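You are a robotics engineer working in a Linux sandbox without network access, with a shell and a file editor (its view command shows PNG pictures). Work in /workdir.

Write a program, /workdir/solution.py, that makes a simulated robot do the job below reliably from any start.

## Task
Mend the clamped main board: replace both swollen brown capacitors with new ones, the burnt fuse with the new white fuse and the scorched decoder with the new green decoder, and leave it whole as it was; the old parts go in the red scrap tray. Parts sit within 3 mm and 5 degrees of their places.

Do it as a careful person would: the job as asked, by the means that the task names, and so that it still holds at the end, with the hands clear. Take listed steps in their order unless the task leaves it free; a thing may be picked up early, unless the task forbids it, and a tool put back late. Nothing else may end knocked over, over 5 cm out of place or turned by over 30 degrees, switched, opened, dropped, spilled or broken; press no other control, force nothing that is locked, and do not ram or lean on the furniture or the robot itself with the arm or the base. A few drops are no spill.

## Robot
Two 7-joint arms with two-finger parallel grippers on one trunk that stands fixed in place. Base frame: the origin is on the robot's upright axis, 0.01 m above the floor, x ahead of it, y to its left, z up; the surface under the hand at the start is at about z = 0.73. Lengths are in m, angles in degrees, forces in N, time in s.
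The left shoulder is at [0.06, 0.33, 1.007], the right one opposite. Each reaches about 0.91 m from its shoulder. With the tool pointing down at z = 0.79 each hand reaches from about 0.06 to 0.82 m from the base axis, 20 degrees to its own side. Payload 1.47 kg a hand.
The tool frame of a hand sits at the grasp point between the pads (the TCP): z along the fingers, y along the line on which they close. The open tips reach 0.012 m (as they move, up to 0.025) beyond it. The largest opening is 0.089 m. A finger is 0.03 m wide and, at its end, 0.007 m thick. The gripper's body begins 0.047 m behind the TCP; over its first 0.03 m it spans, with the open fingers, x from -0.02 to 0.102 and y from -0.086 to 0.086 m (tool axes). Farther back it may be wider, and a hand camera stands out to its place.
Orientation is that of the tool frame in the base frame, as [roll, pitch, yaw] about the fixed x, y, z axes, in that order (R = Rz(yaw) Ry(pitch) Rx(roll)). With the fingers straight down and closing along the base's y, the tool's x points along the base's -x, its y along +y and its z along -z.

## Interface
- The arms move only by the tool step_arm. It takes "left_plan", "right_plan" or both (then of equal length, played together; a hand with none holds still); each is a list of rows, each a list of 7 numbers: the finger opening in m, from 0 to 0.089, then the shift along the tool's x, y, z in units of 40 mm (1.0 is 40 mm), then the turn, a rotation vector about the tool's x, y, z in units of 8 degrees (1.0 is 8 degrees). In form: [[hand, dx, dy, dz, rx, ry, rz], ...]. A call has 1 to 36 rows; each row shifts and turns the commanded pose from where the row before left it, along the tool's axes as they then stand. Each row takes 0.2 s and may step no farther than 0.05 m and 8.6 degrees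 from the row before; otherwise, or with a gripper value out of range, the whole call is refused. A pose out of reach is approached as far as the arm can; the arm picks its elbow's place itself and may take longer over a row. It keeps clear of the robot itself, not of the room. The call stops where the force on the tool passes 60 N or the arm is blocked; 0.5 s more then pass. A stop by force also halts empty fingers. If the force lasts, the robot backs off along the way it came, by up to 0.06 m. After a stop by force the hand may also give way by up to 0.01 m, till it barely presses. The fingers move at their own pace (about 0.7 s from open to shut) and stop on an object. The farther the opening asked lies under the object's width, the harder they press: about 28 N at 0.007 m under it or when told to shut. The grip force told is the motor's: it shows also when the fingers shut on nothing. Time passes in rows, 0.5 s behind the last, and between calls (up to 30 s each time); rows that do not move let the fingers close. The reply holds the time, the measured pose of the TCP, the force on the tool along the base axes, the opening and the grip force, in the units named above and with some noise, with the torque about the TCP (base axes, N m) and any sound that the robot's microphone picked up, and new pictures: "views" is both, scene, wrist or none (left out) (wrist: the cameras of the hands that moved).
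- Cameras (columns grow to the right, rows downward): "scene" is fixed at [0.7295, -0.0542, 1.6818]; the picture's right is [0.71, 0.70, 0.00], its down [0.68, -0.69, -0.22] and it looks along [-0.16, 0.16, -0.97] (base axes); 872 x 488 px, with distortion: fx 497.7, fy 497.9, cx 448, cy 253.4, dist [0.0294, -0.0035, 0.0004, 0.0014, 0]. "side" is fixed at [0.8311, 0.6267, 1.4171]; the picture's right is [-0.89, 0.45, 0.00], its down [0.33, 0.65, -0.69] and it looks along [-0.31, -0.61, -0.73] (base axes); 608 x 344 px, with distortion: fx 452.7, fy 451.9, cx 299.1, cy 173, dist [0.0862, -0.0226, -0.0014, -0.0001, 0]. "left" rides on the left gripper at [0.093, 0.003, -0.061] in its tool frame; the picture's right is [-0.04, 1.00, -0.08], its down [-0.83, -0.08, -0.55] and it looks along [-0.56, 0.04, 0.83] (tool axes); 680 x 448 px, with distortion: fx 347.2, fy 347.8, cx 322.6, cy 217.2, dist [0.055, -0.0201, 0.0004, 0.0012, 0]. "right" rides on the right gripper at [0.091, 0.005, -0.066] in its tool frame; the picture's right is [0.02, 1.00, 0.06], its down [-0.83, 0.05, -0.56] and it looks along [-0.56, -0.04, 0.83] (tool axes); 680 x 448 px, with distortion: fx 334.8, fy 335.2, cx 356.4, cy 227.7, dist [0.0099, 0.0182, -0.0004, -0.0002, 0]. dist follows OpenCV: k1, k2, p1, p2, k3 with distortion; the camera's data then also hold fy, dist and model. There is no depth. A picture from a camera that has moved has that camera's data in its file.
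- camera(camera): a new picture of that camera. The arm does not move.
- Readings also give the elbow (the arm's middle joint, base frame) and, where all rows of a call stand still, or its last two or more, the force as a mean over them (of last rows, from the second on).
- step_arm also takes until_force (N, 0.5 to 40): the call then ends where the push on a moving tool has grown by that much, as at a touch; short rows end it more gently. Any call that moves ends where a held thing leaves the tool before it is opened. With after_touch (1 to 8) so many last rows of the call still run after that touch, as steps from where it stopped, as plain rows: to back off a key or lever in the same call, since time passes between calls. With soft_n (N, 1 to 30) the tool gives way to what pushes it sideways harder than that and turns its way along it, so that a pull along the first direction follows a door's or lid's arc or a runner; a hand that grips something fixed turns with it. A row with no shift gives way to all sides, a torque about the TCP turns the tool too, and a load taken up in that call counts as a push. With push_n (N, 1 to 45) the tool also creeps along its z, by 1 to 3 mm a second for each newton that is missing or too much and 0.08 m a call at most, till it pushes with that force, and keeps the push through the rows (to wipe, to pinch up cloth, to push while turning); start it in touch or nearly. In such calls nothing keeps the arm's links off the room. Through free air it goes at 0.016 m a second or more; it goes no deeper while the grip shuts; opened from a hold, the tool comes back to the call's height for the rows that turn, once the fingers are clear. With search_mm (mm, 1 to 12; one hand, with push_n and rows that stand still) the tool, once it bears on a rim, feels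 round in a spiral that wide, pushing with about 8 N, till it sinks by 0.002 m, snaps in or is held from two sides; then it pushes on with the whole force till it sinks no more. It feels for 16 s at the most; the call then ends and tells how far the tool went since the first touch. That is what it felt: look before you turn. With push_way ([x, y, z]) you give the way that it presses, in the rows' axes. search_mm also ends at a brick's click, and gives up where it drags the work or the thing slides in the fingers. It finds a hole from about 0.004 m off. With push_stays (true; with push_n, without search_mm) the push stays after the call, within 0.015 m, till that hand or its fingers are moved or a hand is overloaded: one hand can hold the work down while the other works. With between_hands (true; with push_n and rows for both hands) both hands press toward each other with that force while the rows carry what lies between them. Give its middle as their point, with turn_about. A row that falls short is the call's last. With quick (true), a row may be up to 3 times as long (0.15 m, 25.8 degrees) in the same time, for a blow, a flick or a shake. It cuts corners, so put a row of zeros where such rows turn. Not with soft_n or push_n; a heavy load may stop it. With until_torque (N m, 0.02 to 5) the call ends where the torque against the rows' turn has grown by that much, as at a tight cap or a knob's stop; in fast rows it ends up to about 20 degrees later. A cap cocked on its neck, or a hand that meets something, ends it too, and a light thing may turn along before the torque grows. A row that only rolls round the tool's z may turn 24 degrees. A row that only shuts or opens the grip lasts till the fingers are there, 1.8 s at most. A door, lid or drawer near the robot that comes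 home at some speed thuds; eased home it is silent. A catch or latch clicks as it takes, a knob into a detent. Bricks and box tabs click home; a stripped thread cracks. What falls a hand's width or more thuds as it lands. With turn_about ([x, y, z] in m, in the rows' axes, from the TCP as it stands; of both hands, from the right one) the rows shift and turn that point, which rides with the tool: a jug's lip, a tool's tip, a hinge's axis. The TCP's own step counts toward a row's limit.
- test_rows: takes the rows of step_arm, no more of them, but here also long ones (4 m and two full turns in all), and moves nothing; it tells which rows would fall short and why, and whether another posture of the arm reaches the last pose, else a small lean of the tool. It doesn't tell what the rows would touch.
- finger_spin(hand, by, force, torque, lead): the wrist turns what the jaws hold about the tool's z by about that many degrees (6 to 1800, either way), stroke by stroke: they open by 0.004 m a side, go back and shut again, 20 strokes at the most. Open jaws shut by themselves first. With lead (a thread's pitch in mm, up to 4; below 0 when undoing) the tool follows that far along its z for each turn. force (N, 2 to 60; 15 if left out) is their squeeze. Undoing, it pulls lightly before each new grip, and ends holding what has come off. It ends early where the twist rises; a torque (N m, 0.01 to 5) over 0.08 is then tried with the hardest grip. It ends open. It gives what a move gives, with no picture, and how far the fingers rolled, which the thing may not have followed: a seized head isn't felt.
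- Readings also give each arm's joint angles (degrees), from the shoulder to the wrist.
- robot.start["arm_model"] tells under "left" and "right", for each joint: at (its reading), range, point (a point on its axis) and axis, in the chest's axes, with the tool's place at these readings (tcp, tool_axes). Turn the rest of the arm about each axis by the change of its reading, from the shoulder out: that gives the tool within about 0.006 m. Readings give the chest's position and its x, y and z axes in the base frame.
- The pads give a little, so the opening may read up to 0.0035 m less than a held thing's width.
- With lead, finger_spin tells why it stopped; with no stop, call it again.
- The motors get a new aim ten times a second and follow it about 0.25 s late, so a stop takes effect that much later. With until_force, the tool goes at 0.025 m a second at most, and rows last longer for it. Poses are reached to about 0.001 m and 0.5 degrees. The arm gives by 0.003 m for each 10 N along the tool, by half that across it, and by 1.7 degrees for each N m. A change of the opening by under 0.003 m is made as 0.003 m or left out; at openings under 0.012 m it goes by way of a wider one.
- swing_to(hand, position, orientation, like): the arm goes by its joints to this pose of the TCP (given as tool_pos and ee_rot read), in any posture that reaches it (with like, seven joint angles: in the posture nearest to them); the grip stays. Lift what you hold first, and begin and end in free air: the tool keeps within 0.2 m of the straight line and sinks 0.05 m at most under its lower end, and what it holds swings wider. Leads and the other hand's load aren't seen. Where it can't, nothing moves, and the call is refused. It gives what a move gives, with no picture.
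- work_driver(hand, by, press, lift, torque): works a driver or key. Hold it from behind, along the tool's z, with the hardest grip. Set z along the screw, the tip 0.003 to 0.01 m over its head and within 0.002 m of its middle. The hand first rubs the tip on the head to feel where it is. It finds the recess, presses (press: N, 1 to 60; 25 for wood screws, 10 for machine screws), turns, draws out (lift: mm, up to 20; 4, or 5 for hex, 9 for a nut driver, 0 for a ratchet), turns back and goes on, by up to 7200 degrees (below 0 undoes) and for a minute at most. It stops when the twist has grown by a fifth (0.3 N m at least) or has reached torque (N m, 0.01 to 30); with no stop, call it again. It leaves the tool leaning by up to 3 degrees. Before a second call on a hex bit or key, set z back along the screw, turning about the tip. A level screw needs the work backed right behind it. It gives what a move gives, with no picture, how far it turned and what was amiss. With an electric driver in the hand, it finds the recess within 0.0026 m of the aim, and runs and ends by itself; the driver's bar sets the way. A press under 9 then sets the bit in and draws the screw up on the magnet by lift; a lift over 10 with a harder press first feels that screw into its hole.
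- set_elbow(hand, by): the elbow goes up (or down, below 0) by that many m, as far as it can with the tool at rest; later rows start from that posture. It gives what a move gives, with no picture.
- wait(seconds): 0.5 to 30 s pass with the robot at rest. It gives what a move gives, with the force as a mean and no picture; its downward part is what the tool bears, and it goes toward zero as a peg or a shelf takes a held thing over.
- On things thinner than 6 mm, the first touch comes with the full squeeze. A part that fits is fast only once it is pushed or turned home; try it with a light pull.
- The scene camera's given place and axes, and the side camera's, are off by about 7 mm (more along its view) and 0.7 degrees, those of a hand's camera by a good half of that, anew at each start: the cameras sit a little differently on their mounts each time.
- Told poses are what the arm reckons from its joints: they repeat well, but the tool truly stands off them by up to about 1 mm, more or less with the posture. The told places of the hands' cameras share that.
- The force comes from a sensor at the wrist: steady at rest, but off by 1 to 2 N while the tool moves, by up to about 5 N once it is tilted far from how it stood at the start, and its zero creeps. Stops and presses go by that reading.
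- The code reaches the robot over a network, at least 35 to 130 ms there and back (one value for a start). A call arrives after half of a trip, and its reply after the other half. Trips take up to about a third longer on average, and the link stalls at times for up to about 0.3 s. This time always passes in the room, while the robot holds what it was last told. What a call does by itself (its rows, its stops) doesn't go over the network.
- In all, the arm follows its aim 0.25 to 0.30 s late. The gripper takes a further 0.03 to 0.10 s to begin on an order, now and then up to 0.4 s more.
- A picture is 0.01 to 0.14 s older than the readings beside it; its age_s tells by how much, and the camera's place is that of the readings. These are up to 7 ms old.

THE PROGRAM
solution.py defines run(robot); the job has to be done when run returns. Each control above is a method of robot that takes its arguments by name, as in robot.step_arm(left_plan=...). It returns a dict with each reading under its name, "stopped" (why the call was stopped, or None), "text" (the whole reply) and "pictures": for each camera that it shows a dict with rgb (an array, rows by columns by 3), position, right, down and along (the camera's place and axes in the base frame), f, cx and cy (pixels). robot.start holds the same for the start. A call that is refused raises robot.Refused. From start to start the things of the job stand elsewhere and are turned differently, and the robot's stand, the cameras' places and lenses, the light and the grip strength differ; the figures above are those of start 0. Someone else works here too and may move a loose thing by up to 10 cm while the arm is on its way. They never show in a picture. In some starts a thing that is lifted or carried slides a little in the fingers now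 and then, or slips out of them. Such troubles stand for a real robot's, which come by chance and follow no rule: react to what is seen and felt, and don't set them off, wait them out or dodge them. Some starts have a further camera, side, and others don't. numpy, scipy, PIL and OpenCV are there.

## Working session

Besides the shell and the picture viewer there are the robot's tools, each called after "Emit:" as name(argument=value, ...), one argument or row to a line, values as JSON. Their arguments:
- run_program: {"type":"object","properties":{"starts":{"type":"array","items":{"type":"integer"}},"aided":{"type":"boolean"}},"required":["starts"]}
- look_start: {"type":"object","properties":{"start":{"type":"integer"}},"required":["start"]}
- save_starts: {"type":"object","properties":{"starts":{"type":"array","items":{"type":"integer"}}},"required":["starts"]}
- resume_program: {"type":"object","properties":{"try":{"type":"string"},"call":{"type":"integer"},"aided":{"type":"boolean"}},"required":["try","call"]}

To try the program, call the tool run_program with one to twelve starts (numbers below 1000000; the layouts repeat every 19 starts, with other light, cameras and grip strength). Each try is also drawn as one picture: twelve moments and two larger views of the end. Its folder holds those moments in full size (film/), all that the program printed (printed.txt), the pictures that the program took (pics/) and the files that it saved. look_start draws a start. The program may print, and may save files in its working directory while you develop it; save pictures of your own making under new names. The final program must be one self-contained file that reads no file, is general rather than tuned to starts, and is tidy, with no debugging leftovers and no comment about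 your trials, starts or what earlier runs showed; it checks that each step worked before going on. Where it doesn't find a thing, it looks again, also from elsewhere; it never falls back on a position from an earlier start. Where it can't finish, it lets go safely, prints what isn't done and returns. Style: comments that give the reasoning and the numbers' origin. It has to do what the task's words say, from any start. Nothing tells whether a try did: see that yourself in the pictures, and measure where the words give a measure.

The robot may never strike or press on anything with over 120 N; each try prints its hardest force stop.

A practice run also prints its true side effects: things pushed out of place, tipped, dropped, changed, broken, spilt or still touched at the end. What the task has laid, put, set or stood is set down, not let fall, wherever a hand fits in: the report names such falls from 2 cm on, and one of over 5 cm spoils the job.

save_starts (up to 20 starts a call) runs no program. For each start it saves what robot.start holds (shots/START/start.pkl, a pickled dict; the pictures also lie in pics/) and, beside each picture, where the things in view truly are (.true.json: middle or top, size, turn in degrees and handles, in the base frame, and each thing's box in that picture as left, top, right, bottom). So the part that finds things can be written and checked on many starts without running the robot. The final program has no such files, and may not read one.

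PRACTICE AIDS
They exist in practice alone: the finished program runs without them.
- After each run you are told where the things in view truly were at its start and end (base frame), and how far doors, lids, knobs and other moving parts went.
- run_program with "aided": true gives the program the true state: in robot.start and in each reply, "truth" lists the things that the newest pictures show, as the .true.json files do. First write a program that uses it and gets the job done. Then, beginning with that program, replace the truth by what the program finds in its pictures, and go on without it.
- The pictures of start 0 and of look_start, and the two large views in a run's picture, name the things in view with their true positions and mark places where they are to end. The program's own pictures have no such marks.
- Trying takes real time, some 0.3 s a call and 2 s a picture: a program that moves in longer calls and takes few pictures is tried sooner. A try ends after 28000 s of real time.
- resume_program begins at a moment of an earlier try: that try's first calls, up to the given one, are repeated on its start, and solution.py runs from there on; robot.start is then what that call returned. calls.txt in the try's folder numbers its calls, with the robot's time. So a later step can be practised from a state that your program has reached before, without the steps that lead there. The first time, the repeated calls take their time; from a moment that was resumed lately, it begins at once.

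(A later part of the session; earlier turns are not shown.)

```bash
cd /workdir && cat src/b2_parts.py; cat dev/rr.py
```

```text
# ---------------------------------------------------------------- the parts
# All things of the job share one scale k, which is measured on the board. The sizes here are in mm
# at k = 1, read off close-up pictures. A part's frame lies at its body's middle and is parallel to
# the board's when the part is seated.

class Grip:
    """A hand's pose on a part, the part's width between the pads, and a cost: lower is better."""

    def __init__(self, t, width, cost):
        self.t, self.width, self.cost = t, width, cost
        self.around = []        # boxes that the open fingers have to pass

    def on(self, t):
        return Grip(t @ self.t, self.width, self.cost)

    def up(self):
        """The steepest way up in the plane of the pads."""
        return unit(Z - self.t[:3, 1] * self.t[2, 1])

    def clear(self, boxes, play):
        """Whether the hand is free, both shut on the part and open by that much more."""
        return hand_clear(self.t, self.width + play, self.around + boxes) and hand_clear(self.t, self.width, boxes)


class Kind:
    """A kind of part. Each kind gives its `body`, as points on its convex hull, and in mm:
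    depths  how far under its top the finger tips hold it at its seat, the safest hold first;
    reach   how far under its middle they go when it lies loose, which is nearly to the ground;
    entry   the height over its home under which it stands in its seat and no longer on the rim."""

    PRONG_LENGTH = 5.1
    lying = pose()          # turns it onto its side, with its longest extent along x
    prongs = ()             # pins or tabs as (x, size along x, size along y); they key it to its socket
    round = False           # whether it may roll about its long axis
    yaw_step, tilts = 180, (0, -10, 10, -20, 20, -30, 30)      # of a hand that holds it at its seat

    def __init__(self, name, tone):
        self.name, self.tone = name, tone
        self.size = np.ptp(self.body, axis=0)
        self.footprint = np.abs(self.lying[:3, :3] @ self.size)
        self.solid = np.vstack([self.body] + [np.array([x * MM, 0, -self.size[2] / 2 - self.PRONG_LENGTH * MM])
                                              for x, _, _ in self.prongs])

    def box(self, t, k):
        return Box(t, -k * (self.size / 2 + bool(self.prongs) * self.PRONG_LENGTH * MM * Z), k * self.size / 2)

    def outlines(self, view, place, k, behind=()):
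        return [Outline(view, self.body * k, self.tone, place, 0.8, behind)]

    def marks(self, view, place, t, k):
        """More outlines for a part near pose t, once it is known which way round it is: its prongs."""
        bottom, body = -self.size[2] / 2 / MM, Box(t, -k * self.size / 2, k * self.size / 2)
        return [Outline(view, k * block((x - size_x / 2, -size_y / 2, bottom - self.PRONG_LENGTH),
                                        (x + size_x / 2, size_y / 2, bottom)), white, place, 1, [body])
                for x, size_x, size_y in self.prongs]

    def roll(self, view, t, k):
        """The turn about its own axis that its outline leaves open; none if it is not round."""
        return pose()

    def doubt(self, view, t, k):
        """How much a view over the board speaks against pose t, apart from the edges."""
        return 0

    def refine(self, views, t, k, behind, spread, reaches=(5, 3, 2)):
        """The pose near t that fits the views best, and its support."""
        outlines = [outline for view in views for outline in self.outlines(view, lambda x: moved(t, x), k, behind)]
        x, support = fit(outlines, spread, reaches)
        return moved(t, x), support

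    def spot(self, rgb, seen, points, k, count):
        """Likely poses of such parts in a level map, as (score, pose); 1 is a clear find. Gaps as wide
        as a capacitor's stripe are closed. A patch that is far too big or runs off the map is cloth."""
        step = np.linalg.norm(points[0, 1, :2] - points[0, 0, :2])
        likeness = ndimage.grey_closing(ramp(self.tone(rgb), 0.25, 0.55) * seen, round(0.01 / step))
        patches = ndimage.label(np.pad(likeness > 0.3, 5, constant_values=True))[0]
        areas = np.bincount(patches.ravel())[patches] * (patches > 0) * step ** 2
        likeness *= areas[5:-5, 5:-5] < 4 * np.prod(self.footprint[:2] * k)
        return [(score / 0.6, t @ self.lying)
                for score, t in best_rectangles(likeness, points, self.footprint[:2] * k, count=count)]

    def seat_grips(self, k):
        """The ways to hold the part by its top as it goes in or out, in the part's frame."""
        for depth, tilt, yaw in itertools.product(self.depths, self.tilts, range(0, 360, self.yaw_step)):
            attitude = pointing_down(yaw, tilt)
            width = k * np.ptp(self.body @ attitude[:3, 1])
            yield Grip(placed(attitude, tip(width) * Z, (k * self.size[2] / 2 - depth * MM) * Z), width,
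                       abs(tilt) / 25 + (self.depths[0] - depth) / 4)

    def flatness(self, t):
        """1 for a part that lies on its side, 0 for one that stands on end or on edge."""
        length, _, thickness = (t @ inverse(self.lying))[2, :3]
        return np.sqrt(max(1 - length ** 2, 0)) if self.round else abs(thickness)

    def rest_frame(self, t):
        """For a loose part: z upward as far as its shape allows, and x along its longer side."""
        axes = list((t @ inverse(self.lying))[:3, :3].T)
        if self.round and self.flatness(t) > 0.7:
            up = Z - axes[0] * axes[0][2]
        else:
            up = axes.pop(np.abs(axes)[:, 2].argmax())
        return frame(up * up[2], np.cross(up * up[2], axes[0]), t[:3, 3])

    def extent(self, t, k):
        """The box round a loose part, prongs included."""
        corners = apply(inverse(self.rest_frame(t)) @ t, self.solid * k)
        return Box(self.rest_frame(t), corners.min(0), corners.max(0))

    def loose_grip(self, box, yaw, tilt=0, roll=0, slide=0.0, raised=0.0, skew=0):
        """A grip on a loose part with that extent. The middle of the tips, or with a tilt their lower
        corner, lies `slide` from its middle toward the camera, and `reach` less `raised` below it."""
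        across, width = pointing_down(yaw + skew, 0, roll), 2 * box.half[1 - yaw // 90 % 2]
        place = apply(across, [slide, 0, self.reach * MM - raised])
        cost = (abs(tilt) + abs(roll) + 3 * abs(skew)) / 40 + (abs(slide) + 3 * raised) / 0.02
        return Grip(box.t @ placed(across @ turn(Y, tilt), lowest_point(width, tilt), place), width, cost)

    def any_grips(self, t, k, skews=(0,), places=5):
        """All ways to lift a loose part, at so many places along it; its prongs, or a fuse's ends, give the
        poorest hold. Pads that close askew turn the part to suit them, if it fits between them when open."""
        box, tilts = self.extent(t, k), (0, -20, -10, 10, 20, 40)
        for yaw, skew, tilt, raised in itertools.product((0, 90, 180, 270), skews, tilts, (0, 0.5, 0.8)):
            farthest = max(box.half[yaw // 90 % 2] - 6 * MM + (0 if tilt else FINGER_HALF_WIDTH - MM), 0)
            rolls = (0, -15, 15, -30, 30) if self.round and self.flatness(t) > 0.7 and not yaw % 180 else (0,)
            for roll, slide in itertools.product(rolls, np.unique(np.linspace(-farthest, farthest, places))):
                grip = self.loose_grip(box, yaw, tilt, roll, slide, raised * self.reach * MM, skew)
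                grip.cost += 1.5 * (abs(grip.t[:3, 1] @ t[:3, 2 if self.prongs else 0]) > 0.7)
                if self.flatness(t) < 0.7:
                    grip.cost -= 8 * max(self.flatness(hand @ inverse(grip.t) @ t) for hand in leans(grip.t))
                grip.around = [box] if skew else []
                yield grip

    def ready_grips(self, t, k):
        """The grips on a loose part from which it can be fitted. A part with prongs is held by the
        11 mm next to them, prongs to the camera, which leaves its top to the other hand."""
        box = self.extent(t, k)
        yaw = 90 * round(heading(-t[:3, 2] @ box.t[:3, :3]) / 90)
        slide = k * (self.size[2] - self.PRONG_LENGTH * MM) / 2 - 10.5 * MM + FINGER_HALF_WIDTH
        return [self.loose_grip(box, yaw, 0, roll, slide) for roll in ((0, -15, 15) if self.round else (0,))]


class Capacitor(Kind):
    """A can with two unlike pins, so it goes in only one way round."""

    body = np.vstack([drum(7.6, -11.4, 11.4), drum(8.25, -10.75, 10.75)])
    lying, round, prongs = turn(Y, 90), True, ((-3.8, 1, 3), (3.8, 3, 1))
    yaw_step, depths, reach, entry = 30, (14.5, 12), 7, 2.9
    TOP = 11.6      # the level of its bare metal top, which is 13 mm across

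    def marks(self, view, place, t, k):
        """The glossy sleeve mirrors the fingers beside it, but the top's edge is always sharp."""
        facing = unit(apply(inverse(t), view.t[:3, 3]))[2] > 0.3
        return [Outline(view, drum(6.5, self.TOP, self.TOP) * k, white, place)] * int(facing)

    def roll(self, view, t, k):
        """The least turn that lays its axes on the cross that is scored in its top."""
        angles = np.arange(-45, 315, 0.5)
        spokes = np.array([(r * np.cos(a), r * np.sin(a), self.TOP) for r in np.linspace(2, 4.5, 6)
                           for a in np.radians(angles)])
        middles = grid(pose(), 1.2, 1.2, 0.3).reshape(-1, 1, 3)
        rgb = view.colours(view.project(apply(t, (middles + spokes) * k * MM)))
        darkness = dark(rgb).reshape(len(middles), -1, 180).mean(1)       # the four arms are summed
        lines = -ndimage.gaussian_filter1d(darkness, 14, order=2, mode="wrap")
        return turn(Z, angles[lines.max(0).argmax()])


class Decoder(Kind):
    """A card that stands on a long and a short tab, with a dot on its top over the long one."""

    body, lying, prongs = block((-15, -3, -8.4), (15, 3, 8.4)), turn(X, 90), ((-4.3, 13.6, 1.2), (9, 5.2, 1.2))
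    depths, reach, entry = (12, 9), 2.6, 2.2
    dot = drum(1.13, 8.4, 8.4) - 12 * MM * X

    def marks(self, view, place, t, k):
        """The white dot on its top, and that top's edges, fix its pitch."""
        marks = super().marks(view, place, t, k)
        if unit(apply(inverse(t), view.t[:3, 3]))[2] > 0.3:
            marks += [Outline(view, self.dot * k, white, place),
                      Outline(view, block((-15, -3, 8.4), (15, 3, 8.4)) * k, self.tone, place, 1)]
        return marks


class Cover(Kind):
    """The tin shield over the decoder."""

    body = block((-22.75, -15.9, -13.35), (22.75, 15.9, 13.35))
    yaw_step, depths, reach, entry = 90, (18,), 8, 2.3

    def flatness(self, t):
        """Only the right way up will do."""
        return (1 + t[2, 2]) / 2

    def refine(self, views, t, k, behind, spread, reaches=(5, 3, 2)):
        """Its upright sides may mirror the ground, so that only its uppermost face has clear edges."""
        face = self.body[np.argsort(self.body @ t[2, :3])[4:]] * k
        outlines = [Outline(view, face, self.tone, lambda x: moved(t, x), 1, behind) for view in views]
        x, support = fit(outlines, spread, reaches)
        whole = super().refine(views, t, k, behind, spread, reaches)
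        return whole if whole[1] > support - 0.1 else (moved(t, x), support)


class Fuse(Kind):
    """A barrel with two end caps, which lie in two clips either way round."""

    body, round, reach, entry = apply(turn(Y, 90), drum(2.25, -12, 12)), True, 2.0, 3.3
    barrel = apply(turn(Y, 90), drum(2.3, -7, 7))

    def outlines(self, view, place, k, behind=()):
        """The barrel has a colour of its own; the end caps mirror their surroundings."""
        return [Outline(view, self.barrel * k, self.tone, place, 0.3, behind),
                Outline(view, self.body * k, self.tone, place, 1, behind)]

    def doubt(self, view, t, k):
        """The fingers hide most of its edges, but where the green board shows, it cannot be."""
        axis = apply(t, np.outer(np.linspace(-0.46, 0.46, 24), k * self.size * X))
        return 2 * np.mean(ramp(green(view.colours(view.project(axis))), 0.3, 0.6) * view.sees(axis))

    def spot(self, rgb, seen, points, k, count):
        """It may differ little from the table, but nothing else there is a short thin bar."""
        found = best_rectangles(self.tone(rgb) - 0.7 * red(rgb), points, self.footprint[:2] * k, ridge_score,
                                ndimage.binary_erosion(seen, iterations=3), count)
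        return [(score / 0.3, t) for score, t in found]

    def ready_grips(self, t, k, deeper=0.0):
        """The clips are closer together than a finger is wide, so only a finger's corner fits. Its
        edges rise at 40 and 50 degrees, so it sits 1.3 mm off the middle to clear both clips alike."""
        return [self.loose_grip(self.extent(t, k), yaw, 40, 0, -1.3 * MM, -deeper) for yaw in (0, 180)]

    def seat_grips(self, k):
        """In the clips there is no ground right under it, so the fingers can take a safer hold."""
        return self.ready_grips(pose(), k, 0.7 * MM)


CAPACITOR, OLD_CAPACITOR = Capacitor("new capacitor", blue), Capacitor("swollen capacitor", dark)
DECODER, OLD_DECODER = Decoder("new decoder", green), Decoder("scorched decoder", dark)
FUSE, OLD_FUSE = Fuse("new fuse", white), Fuse("burnt fuse", dark)
COVER = Cover("shield cover", white)
NEW_PARTS = (CAPACITOR, DECODER, FUSE)


def measure_loose(kind, views, guess, k, behind):
    """A loose part's pose and its support. A stripe or a neighbour may have misled the first guess,
    or the part may stand on end or lean on something, so while it fits badly, such poses are tried,
    and then edges are sought farther off. The later a pose is tried, the less likely it is."""
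    flat, starts, fits = kind.rest_frame(guess), [guess], []
    turns = [(turn(Z, yaw), 0) for yaw in (25, -25, 90)] + [(pose(), aside) for aside in (3, -3)]
    turns += [(turn(Z, yaw) @ turn(axis, angle), 0) for angle in (90, 25, -25, 55, -55) for yaw in (0, 90)
              for axis in ((Y,) if kind.round else (X, Y))]
    for turned, aside in turns:
        t = flat @ shift(aside * MM * Y) @ turned @ kind.lying
        starts.append(shift(k * (np.ptp(kind.body @ t[2, :3]) - np.ptp(kind.body @ guess[2, :3])) / 2 * Z) @ t)
    for farther, start in itertools.product(((), (20, 14)), starts):
        t, support = kind.refine(views, start, k, behind, (4, 4, 3, 5, 5, 10), (*farther, 8, 5, 3, 2, 2))
        depth = -min(box.distance(apply(t, 0.8 * k * kind.body)).min() for box in behind)
        support -= 0.5 * ramp(depth, 2.5 * MM, 5.5 * MM)        # it cannot reach into what stands there
        fits.append((support - 0.025 * np.sqrt(len(fits)), t, support))
        if support > 0.87:
            break
    return max(fits, key=lambda found: found[0])[1:]


def keying_evidence(kind, view, t, k):
    """How well a picture shows the prongs, and a capacitor's stripe and top, where pose t puts them."""
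    eye, bottom, evidence = apply(inverse(t), view.t[:3, 3]), -kind.size[2] / 2 / MM, 0
    across = unit(np.cross(Z, eye))
    pixel = np.linalg.norm(eye) / view.lens[0, 0] / k / MM

    def colours(points, behind=()):
        points = apply(t, np.asarray(points) * k * MM)
        return view.colours(view.project(points)), view.sees(points, behind)

    body = [Box(t, -k * kind.size / 2, k * kind.size / 2)]
    for x, size_x, size_y in kind.prongs:       # each prong has two long edges
        half = (abs(across[0]) * size_x + abs(across[1]) * size_y) / 2
        line = np.linspace((x, 0, bottom - 1.5), (x, 0, bottom - 4.5), 6)
        for side in (-across, across):
            (inner, outer), seen = colours([line + side * max(half - 1.5 * pixel, 0),
                                            line + side * (half + 1.5 * pixel)], body)
            contrast = seen.all(0) @ np.log((inner + 15) / (outer + 15)) / len(line)
            evidence += min(np.sqrt(np.mean(contrast ** 2)), 0.8)
    if kind is DECODER and unit(eye)[2] > 0.3:      # the dot is brighter than the top's other end
        (dot, plain), seen = colours([kind.dot / MM * [side, 1, 1] for side in (1, -1)])
        evidence += seen.all() * np.clip(np.median(white(dot) - white(plain)), -0.8, 0.8)
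    if kind is CAPACITOR:
        # The pale stripe lies on the -x side and is 45 degrees wide. Unlike glare, it has sharp borders.
        for side in (-1, 1):
            outs = np.array([turn(Z, 180 + side * angle)[:3, 0] for angle in np.linspace(16.5, 28.5, 5)])
            lines = np.array([outs * 8.25 + z * Z for z in range(-9, 8, 2)])
            (inner, outer), seen = colours([lines - side * across * 1.2 * pixel, lines + side * across * 1.2 * pixel])
            seen = seen.all((0, 2))
            step = np.max(seen @ np.log((inner[..., 0] + 15) / (outer[..., 0] + 15))) / max(seen.sum(), 1)
            facing = outs[2] @ unit(eye * [1, 1, 0])
            evidence += ramp(facing, 0.3, 0.55) * ramp(seen.sum(), 0, 4) * (2 * ramp(step, 0.1, 0.4) - 1)
        ring = drum(1, 0, 0)[:36] / MM
        rgb, seen = colours([ring * 8.25 + z * Z for z in range(-9, 10, 3)])
        seen &= ring @ unit(eye * [1, 1, 0]) > 0.35
        end, end_seen = colours(ring * 4 + kind.TOP * np.sign(eye[2]) * Z)
        if abs(eye[2]) > 0.25 * np.linalg.norm(eye) and seen.any() and end_seen.any():
            # In red light the metal top is brighter than the blue sleeve; the underside is not.
            metal = np.log((np.median(end[end_seen, 0]) + 15) / (np.percentile(rgb[seen, 0], 30) + 15))
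            evidence += np.sign(eye[2]) * (ramp(metal, 0, 0.5) - 0.5)
    return evidence


def key_turn(kind, sightings, k, step=10):
    """The turn of a part within its own outline that the sightings (view, pose) bear out best."""
    turns = (turn(X, end) @ turn(Z, roll) for end in (0, 180) for roll in range(0, 360, step if kind.round else 180))
    return max(turns, key=lambda turned: sum(keying_evidence(kind, view, t @ turned, k) for view, t in sightings))
from off import *
import json
KINDS={k.name:k for k in(CAPACITOR,OLD_CAPACITOR,DECODER,OLD_DECODER,FUSE,OLD_FUSE,COVER)}; KINDS[None]=None
class Run:
    def __init__(s,name):
        s.R=R=sorted(glob.glob('/workdir/runs/'+name+'*'))[0]+'/'
        s.start,s.rec,pr=pickle.load(open(R+'rec.pkl','rb'))
        for p in s.start['pictures'].values(): p['rgb']=np.zeros((4,4,3))
        s.Refused=Exception; s.J=Repair(s); s.B=s.J.bench; s.log=open(R+'log.txt').read().split('\n')
        s.ns=sorted(s.rec); s.fs=[f for f in sorted(glob.glob(R+'pics/*.png'),key=lambda f:int(f.split('/')[-1].split('_')[0])) if not f.split('/')[-1].startswith('000')]
        for n,im,h in zip(('board_print','cover_print'),pr,((.074,.044),COVER.size[:2]/2-2*MM)):
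            p=Print.__new__(Print); p.points=grid(pose(),*h,Print.STEP); p.image=np.float32(im); setattr(s.B,n,p)
    def camera(s,camera):
        f=s.fs[s.ns.index(s.n)]; p=json.load(open(f[:-3]+'json')); p['rgb']=cv2.imread(f)[:,:,::-1]; s.raw=p['rgb']; return dict(pictures={camera:p})
    def state(s,n):
        st=s.rec[n]; s.n=n
        for a,d in zip(s.J.arms,st['arms']): a.__dict__.update(d); a.load=KINDS[d['load']]
        s.B.__dict__.update(st['bench']); s.B.loose=[(KINDS[e[0]],*e[1:]) for e in st['loose']]
        for x,h in zip(s.B.seats,st['holds']): x.holds=KINDS[h]
    def V(s,n):
        s.state(n); h=s.fs[s.ns.index(n)][:-4].split('_')[-1]; s.arm=None if h=='scene' else s.J.arms[h=='right']; v=s.J.look(s.arm); v.raw=s.raw; return v
    def cams(s,line,before=0,after=0):
        c=[(i,int(l.split()[0])) for i,l in enumerate(s.log) if ' camera ' in l and l[0]!='#']
        return ([n for i,n in c if i<line][-before:] if before else [])+[n for i,n in c if i>=line][:after]
def zoom(v,center,r=40,S=4,hulls=(),dots=()):
    c=np.int32(v.project(center)); M=np.array([[S,0,-(c[0]-r)*S],[0,S,-(c[1]-r)*S]],float)
    im=cv2.warpAffine(np.ascontiguousarray(v.raw),M,(2*r*S,2*r*S),flags=cv2.INTER_CUBIC); P=lambda p:(v.project(p)-(c-r))*S
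    for h in hulls: cv2.polylines(im,[cv2.convexHull(np.int32(P(h)*16))],True,(255,0,0),1,cv2.LINE_AA,4)
    for d in dots: cv2.circle(im,tuple(np.int32(P(d)).tolist()),2,(255,0,0),-1)
    return im
def parthulls(kind,t,k):
    b=-kind.size[2]/2/MM
    return [apply(t,kind.body*k)]+[apply(t,block((x-a/2,-c/2,b-5.1),(x+a/2,c/2,b))*k) for x,a,c in kind.prongs]
e=lambda t:((t[:3,3]*1000).round(1),Rotation.from_matrix(t[:3,:3]).as_euler('xyz',degrees=True).round(1))
```

```bash
cd /workdir && sed -n 196,215p runs/045_start109/log.txt | cut -c1-200; echo ...; sed -n 270,292p runs/045_start109/log.txt | cut -c1-200; echo ...; sed -n 413,425p runs/045_start109/log.txt | cut -c1-200; cat dev/off.py; sed -n 120,160p dev/log.py
```

```text
# >> pick_up (new capacitor T([709.0 105.9 747.8] [90.0 10.0 92.0]) left Grip(T([711.4 106.0 769.0] [180.0 -20.0 2.0]) 21.2 c0.5) 0.014)
146 225.7 st L 1  [354.2 95.2 978.2] F [-0.1 0.1 0.5] w 34.3  
147 228.2 sw L 0  [711.9 106.1 862.2] F [0.5 -0.2 0.6] w 34.3 [21 36 -1 89 -11 35 30]  
148 229.4 st L 3  [711.5 106.3 814.6] F [0.4 0.2 1.3] w 34.3  
149 camera left
#   fit pick_up [0.3 0.0 -0.4 0.0 0.0 -0.1] 1.00
150 230.9 st L 1 until_=4 [711.6 106.3 793.6] F [-0.1 0.2 1.0] w 34.3  
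151 234.0 st L 12  [711.4 105.9 793.4] F [-0.1 0.0 0.9] w 34.3  
# settle [-0.3 -0.1 -0.5] [-0.0 0.1 0.0]
152 237.2 st L 13 until_=3 [711.5 105.9 769.1] F [0.1 0.0 0.6] w 34.3  
153 238.2 st L 1  [711.6 105.9 769.0] F [-0.1 0.0 0.4] w 21.1  
154 239.9 st L 5  [711.2 105.8 814.0] F [0.3 0.2 -0.2] w 21.1  
# >> set_aside (left (. .) .)
# choose_grip -> (left Grip(T([375.7 49.3 765.4] [-180.0 0.0 -138.0]) 21.2 c1.6) 0.014) 0.0s
155 241.5 st L 3  [711.0 105.9 868.9] F [0.3 0.0 0.3] w 21.1  
156 243.8 sw L 0  [391.7 63.8 868.5] F [0.2 0.1 0.7] w 21.1 [44 0 2 135 -27 47 107]  
157 245.0 st L 3  [392.3 63.1 814.4] F [0.0 0.1 0.3] w 21.1  
158 247.6 st L 2 until_=4 [394.9 60.1 786.0] F [0.6 0.2 14.7] w 0.0 stopped in row 2 (left hand): TOUCH 
# FAILED in put_down the new capacitor has slipped away
# >> let_go ()
...
# >> pick_up (new capacitor T([411.8 -51.5 747.8] [90.0 10.0 -54.0]) right Grip(T([427.3 -40.2 765.4] [180.0 0.0 36.0]) 21.2 c1.1) 0.014)
195 305.3 st R 1  [421.7 -58.2 878.1] F [0.5 -0.5 -1.6] w 34.7  
196 307.4 sw R 0  [427.4 -40.8 858.3] F [-0.3 -0.1 -0.3] w 34.7 [33 7 4 126 0 45 2]  
197 308.7 st R 3  [428.0 -39.7 810.0] F [0.0 0.2 -0.1] w 34.7  
198 camera right
#   fit pick_up [-0.2 -0.2 -0.4 0.0 0.0 0.0] 1.00
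199 310.2 st R 1 until_=4 [427.0 -39.9 789.9] F [-0.2 0.1 -0.4] w 34.7  
200 313.2 st R 12  [427.2 -40.5 789.6] F [-0.2 0.2 -0.2] w 34.7  
# settle [0.1 -0.1 -0.6] [0.2 -0.0 0.0]
201 316.5 st R 13 until_=3 [427.5 -40.5 765.1] F [-0.1 0.1 0.1] w 34.7  
202 317.7 st R 1  [427.4 -40.6 765.0] F [0.0 0.0 0.1] w 20.7  
203 319.3 st R 5  [427.3 -40.5 810.9] F [-0.1 0.0 -0.5] w 20.7  
# >> hand_over (right seat:capacitor)
204 320.8 st R 3  [427.3 -40.0 864.9] F [-0.3 -0.1 -0.5] w 20.7  
205 323.5 sw R 0  [430.6 0.1 874.6] F [1.2 0.1 -1.0] w 20.7 [30 5 0 135 74 39 59]  
206 324.6 st R 2  [430.7 0.3 859.8] F [1.3 -0.2 -1.0] w 20.7  
207 camera right
#   fit measure_held [-0.4 -0.2 -1.6 0.1 -1.2 -0.9 0.0 0.0 0.0] 0.84
#   fit measure_held [-0.2 -0.1 -1.7 -0.0 0.1 0.2 0.0 0.0 0.0] 0.91
# measure_offered T([-19.5 -0.1 15.8] [-90.0 10.0 -90.0])
# FAILED in hand_over the new capacitor cannot be handed over as it is held
# >> let_go ()
208 328.7 st R 2  [430.6 0.2 873.9] F [1.1 0.2 -1.1] w 20.7  
...
# >> pick_up (new capacitor T([402.7 -50.2 747.8] [90.0 10.0 -55.0]) right Grip(T([418.2 -39.1 765.4] [180.0 0.0 35.0]) 21.2 c1.1) 0.014)
286 459.0 st R 1  [412.8 -57.1 877.8] F [0.4 -0.2 -1.2] w 34.7  
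287 461.1 sw R 0  [418.4 -39.5 858.7] F [-0.2 0.4 -0.1] w 34.7 [37 7 1 127 0 45 3]  
288 462.3 st R 3  [418.4 -39.1 810.4] F [-0.1 0.0 0.0] w 34.7  
289 camera right
#   fit pick_up [0.0 -0.0 -0.0 0.0 -0.0 0.0] 0.02
290 463.9 st R 1 until_=4 [418.2 -39.1 790.6] F [-0.2 0.1 0.0] w 34.7  
291 466.9 st R 12  [418.6 -39.4 790.6] F [-0.1 -0.1 0.0] w 34.7  
# settle [0.4 -0.3 0.0] [0.0 0.0 0.2]
292 470.1 st R 13 until_=3 [418.4 -39.2 765.7] F [-0.3 -0.1 -0.3] w 34.7  
293 471.5 st R 1  [418.4 -39.3 765.7] F [-0.2 -0.2 -0.2] w 0.0  
294 472.7 st R 1  [418.4 -39.2 765.7] F [-0.2 -0.2 -0.2] w 34.7  
# FAILED in pick_up the right hand missed the new capacitor
import pickle,glob,sys,time
for f in sorted(glob.glob('/workdir/src/*.py')): exec(compile(open(f).read(),f,'exec'))
np.set_printoptions(precision=2,suppress=True,linewidth=190)
def load(f):
    D=pickle.load(open(f,'rb'))
    for d in D:
        d['pic']['rgb']=cv2.imdecode(d['pic']['rgb'],1)
    return D
def view(d,**k): return View(d['pic'],[b for t,w in d['hands'].values() for b in hand_boxes(t,w)[:-2]],**k)
def mont(ims,cols,scale=1,out='/workdir/pics/m.png'):
    ims=[cv2.resize(np.uint8(np.clip(i if i.ndim==3 else np.dstack([i]*3),0,255)),None,fx=scale,fy=scale,interpolation=cv2.INTER_CUBIC if scale>1 else cv2.INTER_AREA) for i in ims]
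    h=max(i.shape[0] for i in ims); w=max(i.shape[1] for i in ims); rows=(len(ims)+cols-1)//cols
    M=np.zeros((rows*h,cols*w,3),np.uint8)
    for k,i in enumerate(ims): M[k//cols*h:k//cols*h+i.shape[0],k%cols*w:k%cols*w+i.shape[1]]=i
    cv2.imwrite(out,M[:,:,::-1])
def things(D,name):
    out={}
    for d in D:
        for t in d['truth'] or []:
            if t['name']==name and 'centre' in t: out[tuple(t['centre'])]=t
    return list(out.values())
def old(f):
    r=pickle.load(open(f,'rb')); h=list(r['pictures'])[0]; st=r.get('state',r)
    return dict(cam=h,pic=r['pictures'][h],hands={n:(pose(Rotation.from_euler('xyz',st[n+'_ee_rot'],degrees=True).as_matrix(),st[n+'_tool_pos']),st[n+'_grip_width']) for n in('left','right')})
        Arm.swing=swing
    try: _run(L)
    except Exception: L.note(_tb.format_exc()); print(_tb.format_exc()[-400:])
    finally:
        L.note('END real %.0f s cpu %.0f'%(_time.time()-L.t0,_time.process_time()))
        with open('rec.pkl','wb') as f: pickle.dump((L.slim(robot.start),dict(L.rec),[p and np.float16(p.image) for p in(L.job.bench.board_print,L.job.bench.cover_print)]),f)
```

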